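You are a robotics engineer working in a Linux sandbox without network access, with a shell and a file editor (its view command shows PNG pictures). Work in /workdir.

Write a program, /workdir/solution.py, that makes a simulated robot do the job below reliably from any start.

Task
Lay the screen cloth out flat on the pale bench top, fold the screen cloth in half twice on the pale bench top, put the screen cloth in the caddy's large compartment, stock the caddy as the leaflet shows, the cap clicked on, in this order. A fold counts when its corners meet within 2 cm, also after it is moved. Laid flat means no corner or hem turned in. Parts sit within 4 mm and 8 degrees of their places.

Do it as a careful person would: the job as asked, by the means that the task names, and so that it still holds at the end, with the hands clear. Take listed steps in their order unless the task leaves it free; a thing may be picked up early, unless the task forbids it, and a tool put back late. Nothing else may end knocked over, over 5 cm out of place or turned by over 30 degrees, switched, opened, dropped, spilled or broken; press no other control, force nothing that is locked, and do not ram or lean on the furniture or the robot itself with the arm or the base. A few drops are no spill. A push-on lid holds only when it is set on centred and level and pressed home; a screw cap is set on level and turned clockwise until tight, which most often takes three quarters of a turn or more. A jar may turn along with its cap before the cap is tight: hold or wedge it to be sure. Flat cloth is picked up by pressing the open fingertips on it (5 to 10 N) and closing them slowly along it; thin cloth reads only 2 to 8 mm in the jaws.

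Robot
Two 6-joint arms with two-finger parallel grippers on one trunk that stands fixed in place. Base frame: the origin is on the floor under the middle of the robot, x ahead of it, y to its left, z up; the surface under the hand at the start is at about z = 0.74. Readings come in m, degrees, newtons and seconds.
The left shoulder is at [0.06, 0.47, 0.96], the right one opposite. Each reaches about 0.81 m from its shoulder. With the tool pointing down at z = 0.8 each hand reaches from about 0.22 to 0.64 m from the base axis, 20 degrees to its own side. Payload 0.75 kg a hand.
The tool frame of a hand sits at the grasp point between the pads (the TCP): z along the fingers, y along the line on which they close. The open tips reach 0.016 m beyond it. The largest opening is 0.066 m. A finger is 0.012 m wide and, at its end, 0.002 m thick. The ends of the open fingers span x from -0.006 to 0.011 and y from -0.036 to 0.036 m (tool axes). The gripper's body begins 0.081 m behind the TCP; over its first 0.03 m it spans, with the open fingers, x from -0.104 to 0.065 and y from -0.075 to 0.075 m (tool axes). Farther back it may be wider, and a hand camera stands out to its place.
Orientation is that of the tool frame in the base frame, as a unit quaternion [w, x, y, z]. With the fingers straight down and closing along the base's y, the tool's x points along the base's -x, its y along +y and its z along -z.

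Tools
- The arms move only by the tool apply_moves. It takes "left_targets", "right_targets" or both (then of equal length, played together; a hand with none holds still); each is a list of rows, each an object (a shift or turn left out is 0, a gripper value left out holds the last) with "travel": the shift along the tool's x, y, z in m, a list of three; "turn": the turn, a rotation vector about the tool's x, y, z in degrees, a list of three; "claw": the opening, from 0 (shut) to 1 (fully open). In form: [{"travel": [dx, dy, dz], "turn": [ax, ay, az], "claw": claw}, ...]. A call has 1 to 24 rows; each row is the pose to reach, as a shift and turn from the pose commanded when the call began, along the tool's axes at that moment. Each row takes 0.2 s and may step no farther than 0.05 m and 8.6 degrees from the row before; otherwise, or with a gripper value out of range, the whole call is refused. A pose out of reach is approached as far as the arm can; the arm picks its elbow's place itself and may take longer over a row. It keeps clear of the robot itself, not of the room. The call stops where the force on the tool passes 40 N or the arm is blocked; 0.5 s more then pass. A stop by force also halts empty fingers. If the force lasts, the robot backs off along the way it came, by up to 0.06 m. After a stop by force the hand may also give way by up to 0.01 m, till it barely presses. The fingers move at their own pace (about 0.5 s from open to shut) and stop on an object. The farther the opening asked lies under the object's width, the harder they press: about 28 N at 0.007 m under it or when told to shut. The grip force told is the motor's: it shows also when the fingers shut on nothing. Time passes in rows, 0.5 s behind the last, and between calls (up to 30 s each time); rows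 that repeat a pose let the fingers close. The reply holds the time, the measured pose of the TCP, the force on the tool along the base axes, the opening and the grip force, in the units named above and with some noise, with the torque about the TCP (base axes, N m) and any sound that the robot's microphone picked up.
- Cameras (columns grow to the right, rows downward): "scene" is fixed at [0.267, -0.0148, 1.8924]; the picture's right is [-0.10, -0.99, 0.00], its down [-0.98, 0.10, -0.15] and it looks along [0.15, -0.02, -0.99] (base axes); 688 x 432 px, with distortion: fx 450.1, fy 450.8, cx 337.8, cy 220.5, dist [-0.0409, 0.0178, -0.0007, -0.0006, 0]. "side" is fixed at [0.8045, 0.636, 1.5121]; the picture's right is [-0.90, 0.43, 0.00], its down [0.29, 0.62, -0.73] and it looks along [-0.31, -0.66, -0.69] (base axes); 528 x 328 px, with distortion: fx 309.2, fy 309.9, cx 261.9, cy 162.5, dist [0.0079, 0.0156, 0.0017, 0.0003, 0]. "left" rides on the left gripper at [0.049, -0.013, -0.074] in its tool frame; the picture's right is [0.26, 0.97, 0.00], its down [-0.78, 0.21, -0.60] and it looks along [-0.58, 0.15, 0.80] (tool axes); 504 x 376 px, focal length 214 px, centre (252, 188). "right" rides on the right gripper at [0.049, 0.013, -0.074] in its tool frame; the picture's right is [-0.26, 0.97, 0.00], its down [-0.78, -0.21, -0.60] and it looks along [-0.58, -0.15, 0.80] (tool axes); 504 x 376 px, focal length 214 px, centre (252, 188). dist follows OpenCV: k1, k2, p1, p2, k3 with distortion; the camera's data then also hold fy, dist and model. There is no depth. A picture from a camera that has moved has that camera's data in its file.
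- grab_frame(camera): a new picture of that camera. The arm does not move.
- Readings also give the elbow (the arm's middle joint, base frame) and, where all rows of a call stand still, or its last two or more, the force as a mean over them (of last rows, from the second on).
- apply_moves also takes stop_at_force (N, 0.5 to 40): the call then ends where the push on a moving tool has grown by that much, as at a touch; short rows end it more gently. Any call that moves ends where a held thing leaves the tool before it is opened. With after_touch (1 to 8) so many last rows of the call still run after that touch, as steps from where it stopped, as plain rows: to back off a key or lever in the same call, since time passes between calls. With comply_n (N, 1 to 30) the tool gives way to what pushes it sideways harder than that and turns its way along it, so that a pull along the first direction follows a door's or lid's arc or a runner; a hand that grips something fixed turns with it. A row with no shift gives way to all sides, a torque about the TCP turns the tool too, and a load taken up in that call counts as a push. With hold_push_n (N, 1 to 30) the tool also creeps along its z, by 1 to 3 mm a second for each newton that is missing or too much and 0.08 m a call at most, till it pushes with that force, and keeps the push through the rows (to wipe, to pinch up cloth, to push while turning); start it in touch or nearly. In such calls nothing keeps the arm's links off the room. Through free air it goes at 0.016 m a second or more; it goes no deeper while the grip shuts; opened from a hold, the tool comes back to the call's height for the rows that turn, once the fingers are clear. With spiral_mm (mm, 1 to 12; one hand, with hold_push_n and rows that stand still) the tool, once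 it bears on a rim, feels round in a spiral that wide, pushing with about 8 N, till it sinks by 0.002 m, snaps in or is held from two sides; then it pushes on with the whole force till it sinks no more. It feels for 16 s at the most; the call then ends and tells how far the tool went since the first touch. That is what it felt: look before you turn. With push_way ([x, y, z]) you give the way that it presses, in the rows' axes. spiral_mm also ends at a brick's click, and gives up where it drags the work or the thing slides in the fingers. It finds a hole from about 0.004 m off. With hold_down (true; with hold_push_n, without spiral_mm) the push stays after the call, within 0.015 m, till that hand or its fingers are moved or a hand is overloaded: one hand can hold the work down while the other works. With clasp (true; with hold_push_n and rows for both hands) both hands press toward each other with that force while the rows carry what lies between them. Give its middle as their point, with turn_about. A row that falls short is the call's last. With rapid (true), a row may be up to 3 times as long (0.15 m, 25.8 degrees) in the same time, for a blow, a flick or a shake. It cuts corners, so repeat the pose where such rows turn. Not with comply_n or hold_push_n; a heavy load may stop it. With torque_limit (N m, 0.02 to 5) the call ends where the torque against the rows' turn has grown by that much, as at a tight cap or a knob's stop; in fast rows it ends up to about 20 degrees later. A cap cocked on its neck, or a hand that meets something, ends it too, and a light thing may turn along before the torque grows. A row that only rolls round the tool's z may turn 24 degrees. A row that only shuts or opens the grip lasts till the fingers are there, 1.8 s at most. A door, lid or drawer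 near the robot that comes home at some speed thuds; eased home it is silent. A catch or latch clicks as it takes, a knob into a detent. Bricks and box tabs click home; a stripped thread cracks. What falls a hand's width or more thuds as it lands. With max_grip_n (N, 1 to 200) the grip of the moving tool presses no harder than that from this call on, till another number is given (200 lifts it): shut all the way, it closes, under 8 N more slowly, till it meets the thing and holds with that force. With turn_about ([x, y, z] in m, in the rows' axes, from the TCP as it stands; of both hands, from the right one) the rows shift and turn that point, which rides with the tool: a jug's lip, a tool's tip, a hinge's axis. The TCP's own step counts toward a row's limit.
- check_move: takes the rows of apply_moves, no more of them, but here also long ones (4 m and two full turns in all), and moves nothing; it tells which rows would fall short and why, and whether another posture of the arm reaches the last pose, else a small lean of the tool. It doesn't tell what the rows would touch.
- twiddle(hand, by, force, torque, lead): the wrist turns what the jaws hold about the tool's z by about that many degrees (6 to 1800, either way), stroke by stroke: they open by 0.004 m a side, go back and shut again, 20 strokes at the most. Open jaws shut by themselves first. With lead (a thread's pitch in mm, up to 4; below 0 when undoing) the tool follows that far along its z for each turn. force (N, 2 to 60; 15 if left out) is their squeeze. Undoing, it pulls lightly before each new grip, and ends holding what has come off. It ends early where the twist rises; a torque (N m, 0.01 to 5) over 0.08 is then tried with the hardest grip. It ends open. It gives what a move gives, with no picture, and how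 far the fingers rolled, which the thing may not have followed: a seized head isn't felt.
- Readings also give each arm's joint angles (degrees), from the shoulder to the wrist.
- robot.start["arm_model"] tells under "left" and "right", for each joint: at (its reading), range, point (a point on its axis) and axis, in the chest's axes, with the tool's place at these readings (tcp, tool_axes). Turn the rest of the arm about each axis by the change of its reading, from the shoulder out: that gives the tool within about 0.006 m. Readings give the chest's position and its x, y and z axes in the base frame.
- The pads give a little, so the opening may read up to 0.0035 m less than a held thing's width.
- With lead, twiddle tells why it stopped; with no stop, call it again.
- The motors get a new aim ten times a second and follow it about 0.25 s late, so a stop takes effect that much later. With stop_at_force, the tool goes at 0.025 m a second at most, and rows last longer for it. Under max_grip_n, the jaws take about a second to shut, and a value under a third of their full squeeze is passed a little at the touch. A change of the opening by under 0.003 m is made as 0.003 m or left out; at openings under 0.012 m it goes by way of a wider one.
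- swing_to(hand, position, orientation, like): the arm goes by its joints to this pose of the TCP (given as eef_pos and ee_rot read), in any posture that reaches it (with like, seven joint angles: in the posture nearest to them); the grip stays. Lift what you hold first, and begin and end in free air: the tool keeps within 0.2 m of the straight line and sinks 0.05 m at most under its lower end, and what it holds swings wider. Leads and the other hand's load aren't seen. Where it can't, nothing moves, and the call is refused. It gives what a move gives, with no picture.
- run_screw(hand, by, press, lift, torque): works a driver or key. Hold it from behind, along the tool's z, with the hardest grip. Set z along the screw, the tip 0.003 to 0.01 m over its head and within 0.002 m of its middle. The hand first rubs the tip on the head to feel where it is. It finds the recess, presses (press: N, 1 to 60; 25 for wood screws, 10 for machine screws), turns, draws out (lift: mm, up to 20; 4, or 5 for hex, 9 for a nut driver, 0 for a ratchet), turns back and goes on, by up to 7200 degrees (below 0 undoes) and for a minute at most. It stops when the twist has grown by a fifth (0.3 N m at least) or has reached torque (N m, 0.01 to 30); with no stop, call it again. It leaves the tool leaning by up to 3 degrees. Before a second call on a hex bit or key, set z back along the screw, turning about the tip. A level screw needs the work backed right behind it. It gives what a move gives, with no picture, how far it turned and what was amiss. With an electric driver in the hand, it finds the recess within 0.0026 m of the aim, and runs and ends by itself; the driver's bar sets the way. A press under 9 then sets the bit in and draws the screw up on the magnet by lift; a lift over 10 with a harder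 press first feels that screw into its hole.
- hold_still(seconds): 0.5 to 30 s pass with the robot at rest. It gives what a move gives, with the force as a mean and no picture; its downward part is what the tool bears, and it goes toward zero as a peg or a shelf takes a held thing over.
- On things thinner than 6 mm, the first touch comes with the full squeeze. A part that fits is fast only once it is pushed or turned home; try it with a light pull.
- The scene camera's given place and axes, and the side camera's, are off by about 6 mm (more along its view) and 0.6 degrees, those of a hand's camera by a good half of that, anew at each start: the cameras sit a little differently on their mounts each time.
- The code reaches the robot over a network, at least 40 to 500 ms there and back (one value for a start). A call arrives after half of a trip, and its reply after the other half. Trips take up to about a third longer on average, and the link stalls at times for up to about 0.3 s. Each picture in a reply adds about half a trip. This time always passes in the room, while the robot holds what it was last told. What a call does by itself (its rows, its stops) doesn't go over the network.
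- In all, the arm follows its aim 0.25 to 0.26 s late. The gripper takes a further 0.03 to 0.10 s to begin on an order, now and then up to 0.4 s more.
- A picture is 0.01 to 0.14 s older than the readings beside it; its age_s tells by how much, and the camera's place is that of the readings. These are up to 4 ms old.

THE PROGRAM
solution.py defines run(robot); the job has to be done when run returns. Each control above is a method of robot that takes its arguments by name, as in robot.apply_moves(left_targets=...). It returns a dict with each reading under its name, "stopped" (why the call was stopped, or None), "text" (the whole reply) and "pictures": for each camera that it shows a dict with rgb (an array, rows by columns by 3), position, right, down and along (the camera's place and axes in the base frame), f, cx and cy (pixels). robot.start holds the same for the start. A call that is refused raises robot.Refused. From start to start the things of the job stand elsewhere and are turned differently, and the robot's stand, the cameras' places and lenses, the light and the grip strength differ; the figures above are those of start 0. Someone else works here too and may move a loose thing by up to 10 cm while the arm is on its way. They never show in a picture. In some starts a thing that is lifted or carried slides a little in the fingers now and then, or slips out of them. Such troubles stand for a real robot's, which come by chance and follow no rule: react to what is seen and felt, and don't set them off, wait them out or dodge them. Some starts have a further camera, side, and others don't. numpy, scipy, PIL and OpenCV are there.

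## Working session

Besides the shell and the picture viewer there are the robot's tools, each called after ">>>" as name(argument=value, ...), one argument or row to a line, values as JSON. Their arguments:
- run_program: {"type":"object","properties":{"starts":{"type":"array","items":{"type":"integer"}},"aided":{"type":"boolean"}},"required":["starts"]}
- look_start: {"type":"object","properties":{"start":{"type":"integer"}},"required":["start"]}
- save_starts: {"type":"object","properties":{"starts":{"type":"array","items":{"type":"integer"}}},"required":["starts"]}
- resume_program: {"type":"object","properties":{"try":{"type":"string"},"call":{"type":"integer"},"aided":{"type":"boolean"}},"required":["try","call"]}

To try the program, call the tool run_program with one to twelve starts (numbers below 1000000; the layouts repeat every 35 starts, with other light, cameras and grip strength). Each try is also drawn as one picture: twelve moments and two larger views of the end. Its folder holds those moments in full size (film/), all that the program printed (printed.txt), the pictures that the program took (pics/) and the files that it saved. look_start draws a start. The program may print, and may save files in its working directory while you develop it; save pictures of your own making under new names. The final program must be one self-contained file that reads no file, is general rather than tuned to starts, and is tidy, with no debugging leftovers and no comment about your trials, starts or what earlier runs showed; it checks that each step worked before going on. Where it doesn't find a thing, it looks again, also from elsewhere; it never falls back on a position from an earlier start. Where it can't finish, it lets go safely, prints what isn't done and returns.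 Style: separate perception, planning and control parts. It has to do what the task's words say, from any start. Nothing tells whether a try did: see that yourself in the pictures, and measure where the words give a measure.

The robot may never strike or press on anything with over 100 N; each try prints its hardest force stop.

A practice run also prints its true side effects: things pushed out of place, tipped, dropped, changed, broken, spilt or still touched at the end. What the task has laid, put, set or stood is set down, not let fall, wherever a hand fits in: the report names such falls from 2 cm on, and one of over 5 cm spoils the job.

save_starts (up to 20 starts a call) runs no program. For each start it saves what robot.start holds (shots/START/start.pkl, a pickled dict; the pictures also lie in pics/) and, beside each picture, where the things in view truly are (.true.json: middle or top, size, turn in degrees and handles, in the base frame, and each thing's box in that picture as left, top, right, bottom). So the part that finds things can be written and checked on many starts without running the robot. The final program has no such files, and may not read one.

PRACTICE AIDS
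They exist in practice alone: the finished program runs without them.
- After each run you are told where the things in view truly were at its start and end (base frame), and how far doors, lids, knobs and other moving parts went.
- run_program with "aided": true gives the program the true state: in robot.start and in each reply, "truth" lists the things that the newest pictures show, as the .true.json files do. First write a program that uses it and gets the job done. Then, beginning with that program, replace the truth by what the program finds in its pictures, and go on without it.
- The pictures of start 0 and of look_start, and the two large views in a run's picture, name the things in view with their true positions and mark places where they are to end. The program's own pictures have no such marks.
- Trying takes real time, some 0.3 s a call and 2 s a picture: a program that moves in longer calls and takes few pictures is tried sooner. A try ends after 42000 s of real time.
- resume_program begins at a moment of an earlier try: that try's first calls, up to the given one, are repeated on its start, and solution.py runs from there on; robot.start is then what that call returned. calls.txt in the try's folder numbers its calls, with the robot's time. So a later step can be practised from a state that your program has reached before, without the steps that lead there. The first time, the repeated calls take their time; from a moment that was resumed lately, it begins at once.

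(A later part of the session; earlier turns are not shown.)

View /workdir/view/scenes0.png

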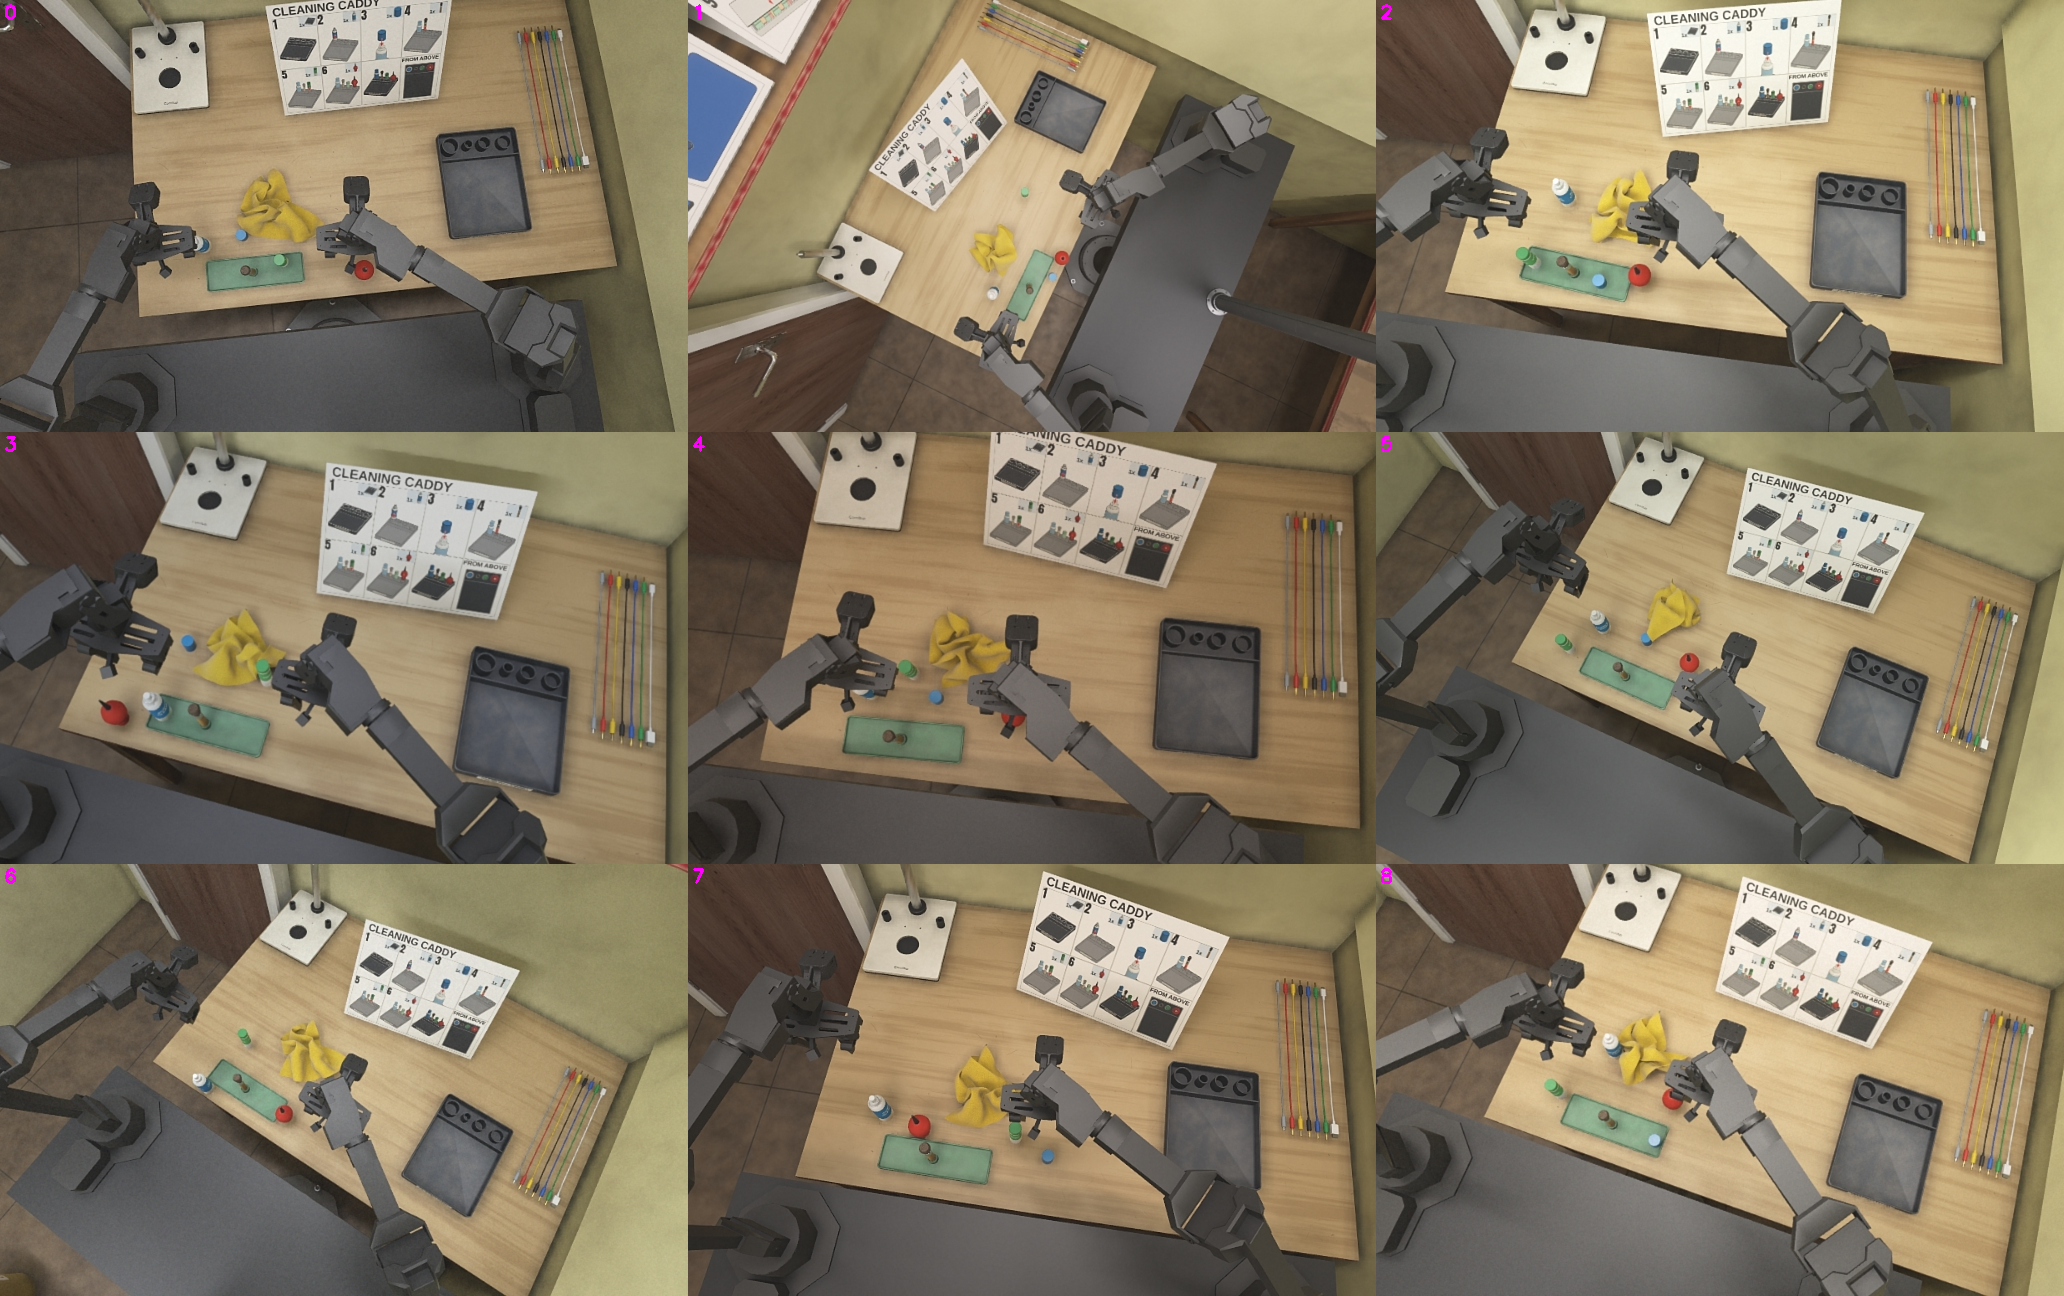

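```bash
cd /workdir/dev; python3 -c "
from util import *
for s in range(35):
    T=truth(s)
    b=np.array(T['pale bench top']['top'][:2])
    def r(n,k='centre'):
        if n not in T: return '   --   '
        return '(%.3f %.3f %.3f)'%tuple(T[n][k])
    print(s,b,'cad',r('caddy\'s large compartment','top'),T['caddy\'s large compartment']['yaw'],'cl',r('screen cloth'),T['screen cloth']['lies_open'],'bot',r('screen cleaner'),'br',r('dusting brush'),'sw',r('swab tube'),'bulb',r('air bulb'),'cap',r('pump cap'),'tray',r('supplies tray'),T.get('supplies tray',{}).get('yaw'))
print(set(n for s in range(35) for n in truth(s)))
for n in ['screen cleaner','dusting brush','swab tube','air bulb','pump cap','supplies tray','caddy\'s large compartment']:
    print(n,set(tuple(truth(s)[n]['size']) for s in range(35) if n in truth(s)))
ims=[]
for s in [3,4,7,2]:
    p=load(s)['pictures']['scene']
    import cv2
    x0={3:300,4:285,7:320,2:260}[s]
    ims.append(cv2.resize(p['rgb'][0:200,x0:x0+250],None,fx=4,fy=4,interpolation=cv2.INTER_CUBIC))
sheet(ims,2,'leaf')
"
```

```text
0 [ 0.645 -0.14 ] cad (0.464 -0.435 0.744) -90.0 cl (0.488 0.124 0.759) 0.31 bot (0.410 0.305 0.799) br (0.330 0.185 0.800) sw (0.348 0.106 0.789) bulb (0.304 -0.095 0.801) cap (0.425 0.205 0.755) tray (0.330 0.180 0.749) -90.0
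1 [ 0.695 -0.09 ] cad (0.514 -0.385 0.744) -90.0 cl (0.544 0.173 0.762) 0.24 bot (0.485 0.303 0.799) br (0.380 0.235 0.800) sw (0.535 -0.053 0.785) bulb (0.323 0.094 0.801) cap (0.321 0.168 0.755) tray (0.380 0.230 0.749) -90.0
2 [ 0.645 -0.14 ] cad (0.464 -0.435 0.744) -90.0 cl (0.485 0.108 0.760) 0.27 bot (0.498 0.252 0.799) br (0.326 0.201 0.800) sw (0.336 0.294 0.789) bulb (0.331 0.047 0.801) cap (0.311 0.137 0.759) tray (0.325 0.196 0.749) -95.0
3 [ 0.645 -0.09 ] cad (0.464 -0.385 0.744) -90.0 cl (0.510 0.218 0.760) 0.25 bot (0.330 0.328 0.803) br (0.330 0.235 0.800) sw (0.456 0.140 0.785) bulb (0.297 0.411 0.801) cap (0.492 0.330 0.755) tray (0.330 0.230 0.749) -90.0
4 [ 0.595 -0.14 ] cad (0.414 -0.435 0.744) -90.0 cl (0.479 0.085 0.761) 0.24 bot (0.366 0.272 0.799) br (0.273 0.193 0.800) sw (0.413 0.188 0.785) bulb (0.346 -0.037 0.801) cap (0.367 0.130 0.755) tray (0.273 0.188 0.749) -88.0
5 [ 0.645 -0.09 ] cad (0.464 -0.385 0.744) -90.0 cl (0.548 0.201 0.765) 0.19 bot (0.428 0.348 0.799) br (0.330 0.235 0.800) sw (0.339 0.404 0.785) bulb (0.422 0.091 0.801) cap (0.442 0.227 0.755) tray (0.330 0.230 0.749) -90.0
6 [ 0.645 -0.04 ] cad (0.464 -0.335 0.744) -90.0 cl (0.532 0.207 0.760) 0.31 bot (0.271 0.382 0.799) br (0.330 0.285 0.800) sw (0.450 0.365 0.785) bulb (0.325 0.134 0.801) cap    --    tray (0.330 0.280 0.749) -90.0
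7 [ 0.595 -0.09 ] cad (0.414 -0.385 0.744) -90.0 cl (0.461 0.150 0.759) 0.26 bot (0.367 0.367 0.799) br (0.280 0.235 0.800) sw (0.355 0.059 0.785) bulb (0.340 0.272 0.801) cap (0.320 -0.019 0.755) tray (0.280 0.230 0.749) -90.0
8 [ 0.595 -0.19 ] cad (0.414 -0.485 0.744) -90.0 cl (0.482 0.129 0.761) 0.23 bot (0.449 0.195 0.799) br (0.280 0.135 0.800) sw (0.308 0.280 0.785) bulb (0.377 0.016 0.801) cap (0.275 0.024 0.759) tray (0.280 0.130 0.749) -90.0
9 [ 0.645 -0.14 ] cad (0.464 -0.435 0.744) -90.0 cl (0.482 0.122 0.765) 0.21 bot (0.533 0.258 0.799) br (0.317 0.164 0.800) sw (0.294 0.215 0.789) bulb (0.461 0.013 0.801) cap (0.401 0.096 0.755) tray (0.317 0.159 0.749) -85.0
10 [ 0.645 -0.14 ] cad (0.464 -0.435 0.744) -90.0 cl (0.474 0.214 0.756) 0.24 bot (0.282 0.184 0.799) br (0.343 0.186 0.800) sw (0.377 0.003 0.785) bulb (0.323 0.283 0.805) cap (0.426 0.105 0.755) tray (0.343 0.181 0.749) -90.0
11 [ 0.645 -0.09 ] cad (0.464 -0.385 0.744) -90.0 cl (0.579 0.223 0.762) 0.18 bot (0.520 0.083 0.799) br (0.330 0.235 0.800) sw (0.308 0.333 0.789) bulb (0.362 0.023 0.801) cap (0.455 0.286 0.755) tray (0.330 0.230 0.749) -90.0
12 [ 0.645 -0.14 ] cad (0.464 -0.435 0.744) -90.0 cl (0.503 0.070 0.759) 0.24 bot (0.412 0.320 0.799) br (0.330 0.185 0.800) sw (0.430 0.211 0.785) bulb (0.306 -0.098 0.801) cap (0.275 0.187 0.755) tray (0.330 0.180 0.749) -90.0
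13 [ 0.645 -0.19 ] cad (0.464 -0.485 0.744) -90.0 cl (0.449 0.064 0.760) 0.31 bot (0.316 0.169 0.803) br (0.326 0.107 0.800) sw (0.415 0.219 0.785) bulb (0.552 -0.050 0.801) cap (0.551 0.151 0.755) tray (0.326 0.102 0.749) -91.0
14 [ 0.645 -0.14 ] cad (0.464 -0.435 0.744) -90.0 cl (0.519 0.090 0.757) 0.33 bot (0.312 0.353 0.799) br (0.318 0.165 0.800) sw (0.295 0.080 0.789) bulb (0.409 0.055 0.801) cap (0.501 0.192 0.755) tray (0.317 0.160 0.749) -92.0
15 [ 0.645 -0.14 ] cad (0.464 -0.435 0.744) -90.0 cl (0.544 0.108 0.761) 0.26 bot (0.395 0.246 0.799) br (0.330 0.185 0.800) sw (0.311 0.237 0.789) bulb (0.486 0.224 0.801) cap (0.509 -0.031 0.755) tray (0.330 0.180 0.749) -90.0
16 [ 0.645 -0.19 ] cad (0.464 -0.485 0.744) -90.0 cl (0.550 0.122 0.759) 0.28 bot (0.504 0.196 0.799) br (0.306 0.123 0.800) sw (0.430 -0.054 0.785) bulb (0.461 0.066 0.801) cap (0.509 -0.047 0.755) tray (0.306 0.118 0.749) -90.0
17 [ 0.645 -0.09 ] cad (0.464 -0.385 0.744) -90.0 cl (0.498 0.191 0.757) 0.3 bot (0.488 0.049 0.799) br (0.330 0.235 0.800) sw (0.362 0.051 0.785) bulb (0.431 0.303 0.801) cap (0.274 0.293 0.755) tray (0.330 0.230 0.749) -90.0
18 [ 0.695 -0.09 ] cad (0.514 -0.385 0.744) -90.0 cl (0.550 0.182 0.757) 0.3 bot (0.561 0.044 0.799) br (0.368 0.259 0.800) sw (0.471 0.228 0.785) bulb (0.368 0.158 0.805) cap (0.473 -0.036 0.755) tray (0.368 0.254 0.749) -90.0
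19 [ 0.645 -0.19 ] cad (0.464 -0.485 0.744) -90.0 cl (0.438 0.072 0.758) 0.3 bot (0.344 0.313 0.799) br (0.330 0.135 0.800) sw (0.478 0.137 0.785) bulb (0.485 0.197 0.801) cap (0.517 0.028 0.755) tray (0.330 0.130 0.749) -90.0
20 [ 0.645 -0.14 ] cad (0.464 -0.435 0.744) -90.0 cl (0.515 0.148 0.762) 0.24 bot (0.472 -0.044 0.799) br (0.312 0.182 0.800) sw (0.419 0.362 0.785) bulb (0.309 0.033 0.801) cap (0.322 0.261 0.759) tray (0.312 0.177 0.749) -87.0
21 [ 0.695 -0.09 ] cad (0.514 -0.385 0.744) -90.0 cl (0.585 0.149 0.774) 0.19 bot (0.466 0.236 0.799) br (0.369 0.205 0.800) sw (0.408 0.392 0.785) bulb (0.559 0.123 0.801) cap (0.535 -0.017 0.755) tray (0.369 0.200 0.749) -94.0
22 [ 0.595 -0.19 ] cad (0.414 -0.485 0.744) -90.0 cl (0.508 0.104 0.765) 0.24 bot (0.450 0.039 0.799) br (0.272 0.123 0.800) sw (0.412 0.280 0.785) bulb (0.341 -0.064 0.801) cap (0.357 0.244 0.755) tray (0.272 0.118 0.749) -93.0
23 [ 0.595 -0.09 ] cad (0.414 -0.385 0.744) -90.0 cl (0.434 0.211 0.759) 0.26 bot (0.370 0.041 0.799) br (0.265 0.250 0.800) sw (0.369 0.384 0.785) bulb (0.421 0.297 0.801) cap (0.316 0.369 0.755) tray (0.266 0.245 0.749) -88.0
24 [ 0.645 -0.19 ] cad (0.464 -0.485 0.744) -90.0 cl (0.471 0.124 0.760) 0.29 bot (0.430 0.305 0.799) br (0.336 0.113 0.800) sw (0.365 0.273 0.785) bulb (0.314 0.028 0.805) cap (0.497 0.040 0.755) tray (0.335 0.108 0.749) -92.0
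25 [ 0.645 -0.09 ] cad (0.464 -0.385 0.744) -90.0 cl (0.532 0.210 0.762) 0.25 bot (0.472 0.315 0.800) br (0.329 0.242 0.800) sw (0.492 0.125 0.785) bulb (0.394 0.019 0.801) cap (0.422 0.381 0.755) tray (0.329 0.237 0.749) -92.0
26 [ 0.645 -0.04 ] cad (0.464 -0.335 0.744) -90.0 cl (0.519 0.275 0.761) 0.23 bot (0.270 0.394 0.799) br (0.330 0.285 0.800) sw (0.273 0.091 0.785) bulb (0.436 0.095 0.801) cap (0.271 0.293 0.755) tray (0.330 0.280 0.749) -90.0
27 [ 0.645 -0.14 ] cad (0.464 -0.435 0.744) -90.0 cl (0.459 0.219 0.758) 0.28 bot (0.461 0.073 0.799) br (0.306 0.167 0.800) sw (0.478 0.357 0.753) bulb (0.300 0.013 0.801) cap (0.393 0.311 0.755) tray (0.306 0.162 0.749) -89.0
28 [ 0.645 -0.09 ] cad (0.464 -0.385 0.744) -90.0 cl (0.450 0.219 0.759) 0.26 bot (0.512 0.280 0.799) br (0.330 0.235 0.800) sw (0.306 0.135 0.789) bulb (0.311 0.313 0.805) cap (0.471 0.352 0.755) tray (0.330 0.230 0.749) -90.0
29 [ 0.645 -0.19 ] cad (0.464 -0.485 0.744) -90.0 cl (0.476 0.112 0.760) 0.22 bot (0.418 0.122 0.799) br (0.357 0.152 0.800) sw (0.409 0.202 0.785) bulb (0.355 -0.180 0.801) cap (0.269 0.190 0.755) tray (0.357 0.147 0.749) -85.0
30 [ 0.645 -0.14 ] cad (0.464 -0.435 0.744) -90.0 cl (0.436 0.107 0.760) 0.31 bot (0.459 0.184 0.799) br (0.330 0.185 0.800) sw (0.315 0.360 0.785) bulb (0.289 -0.012 0.801) cap (0.385 0.195 0.755) tray (0.330 0.180 0.749) -90.0
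31 [ 0.645 -0.14 ] cad (0.464 -0.435 0.744) -90.0 cl (0.430 0.144 0.760) 0.26 bot (0.528 0.086 0.799) br (0.320 0.204 0.800) sw (0.284 0.364 0.785) bulb (0.423 -0.087 0.801) cap (0.287 0.031 0.755) tray (0.320 0.199 0.749) -90.0
32 [ 0.695 -0.04 ] cad (0.514 -0.335 0.744) -90.0 cl (0.527 0.184 0.762) 0.21 bot (0.425 0.173 0.799) br (0.364 0.297 0.800) sw (0.467 0.118 0.785) bulb (0.464 0.370 0.801) cap (0.348 0.206 0.759) tray (0.364 0.292 0.749) -89.0
33 [ 0.645 -0.14 ] cad (0.464 -0.435 0.744) -90.0 cl (0.527 0.171 0.758) 0.26 bot (0.504 0.048 0.799) br (0.330 0.185 0.800) sw (0.275 0.213 0.785) bulb (0.380 0.041 0.801) cap (0.416 0.344 0.755) tray (0.330 0.180 0.749) -90.0
34 [ 0.595 -0.09 ] cad (0.414 -0.385 0.744) -90.0 cl (0.405 0.182 0.759) 0.28 bot (0.433 0.293 0.799) br (0.275 0.239 0.800) sw (0.369 0.324 0.785) bulb (0.434 0.119 0.801) cap (0.347 0.090 0.755) tray (0.275 0.234 0.749) -89.0
{'cleaning caddy', 'screen cleaner', 'screen cloth', 'caddy leaflet', 'supplies tray', 'pump cap', 'swab tube', 'pale bench top', 'air bulb', 'dusting brush', "caddy's large compartment"}
screen cleaner {(0.036, 0.036, 0.118)}
dusting brush {(0.024, 0.024, 0.112)}
swab tube {(0.027, 0.027, 0.09)}
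air bulb {(0.05, 0.05, 0.122)}
pump cap {(0.027, 0.027, 0.031)}
supplies tray {(0.25, 0.08, 0.018)}
caddy's large compartment {(0.202, 0.2)}
```

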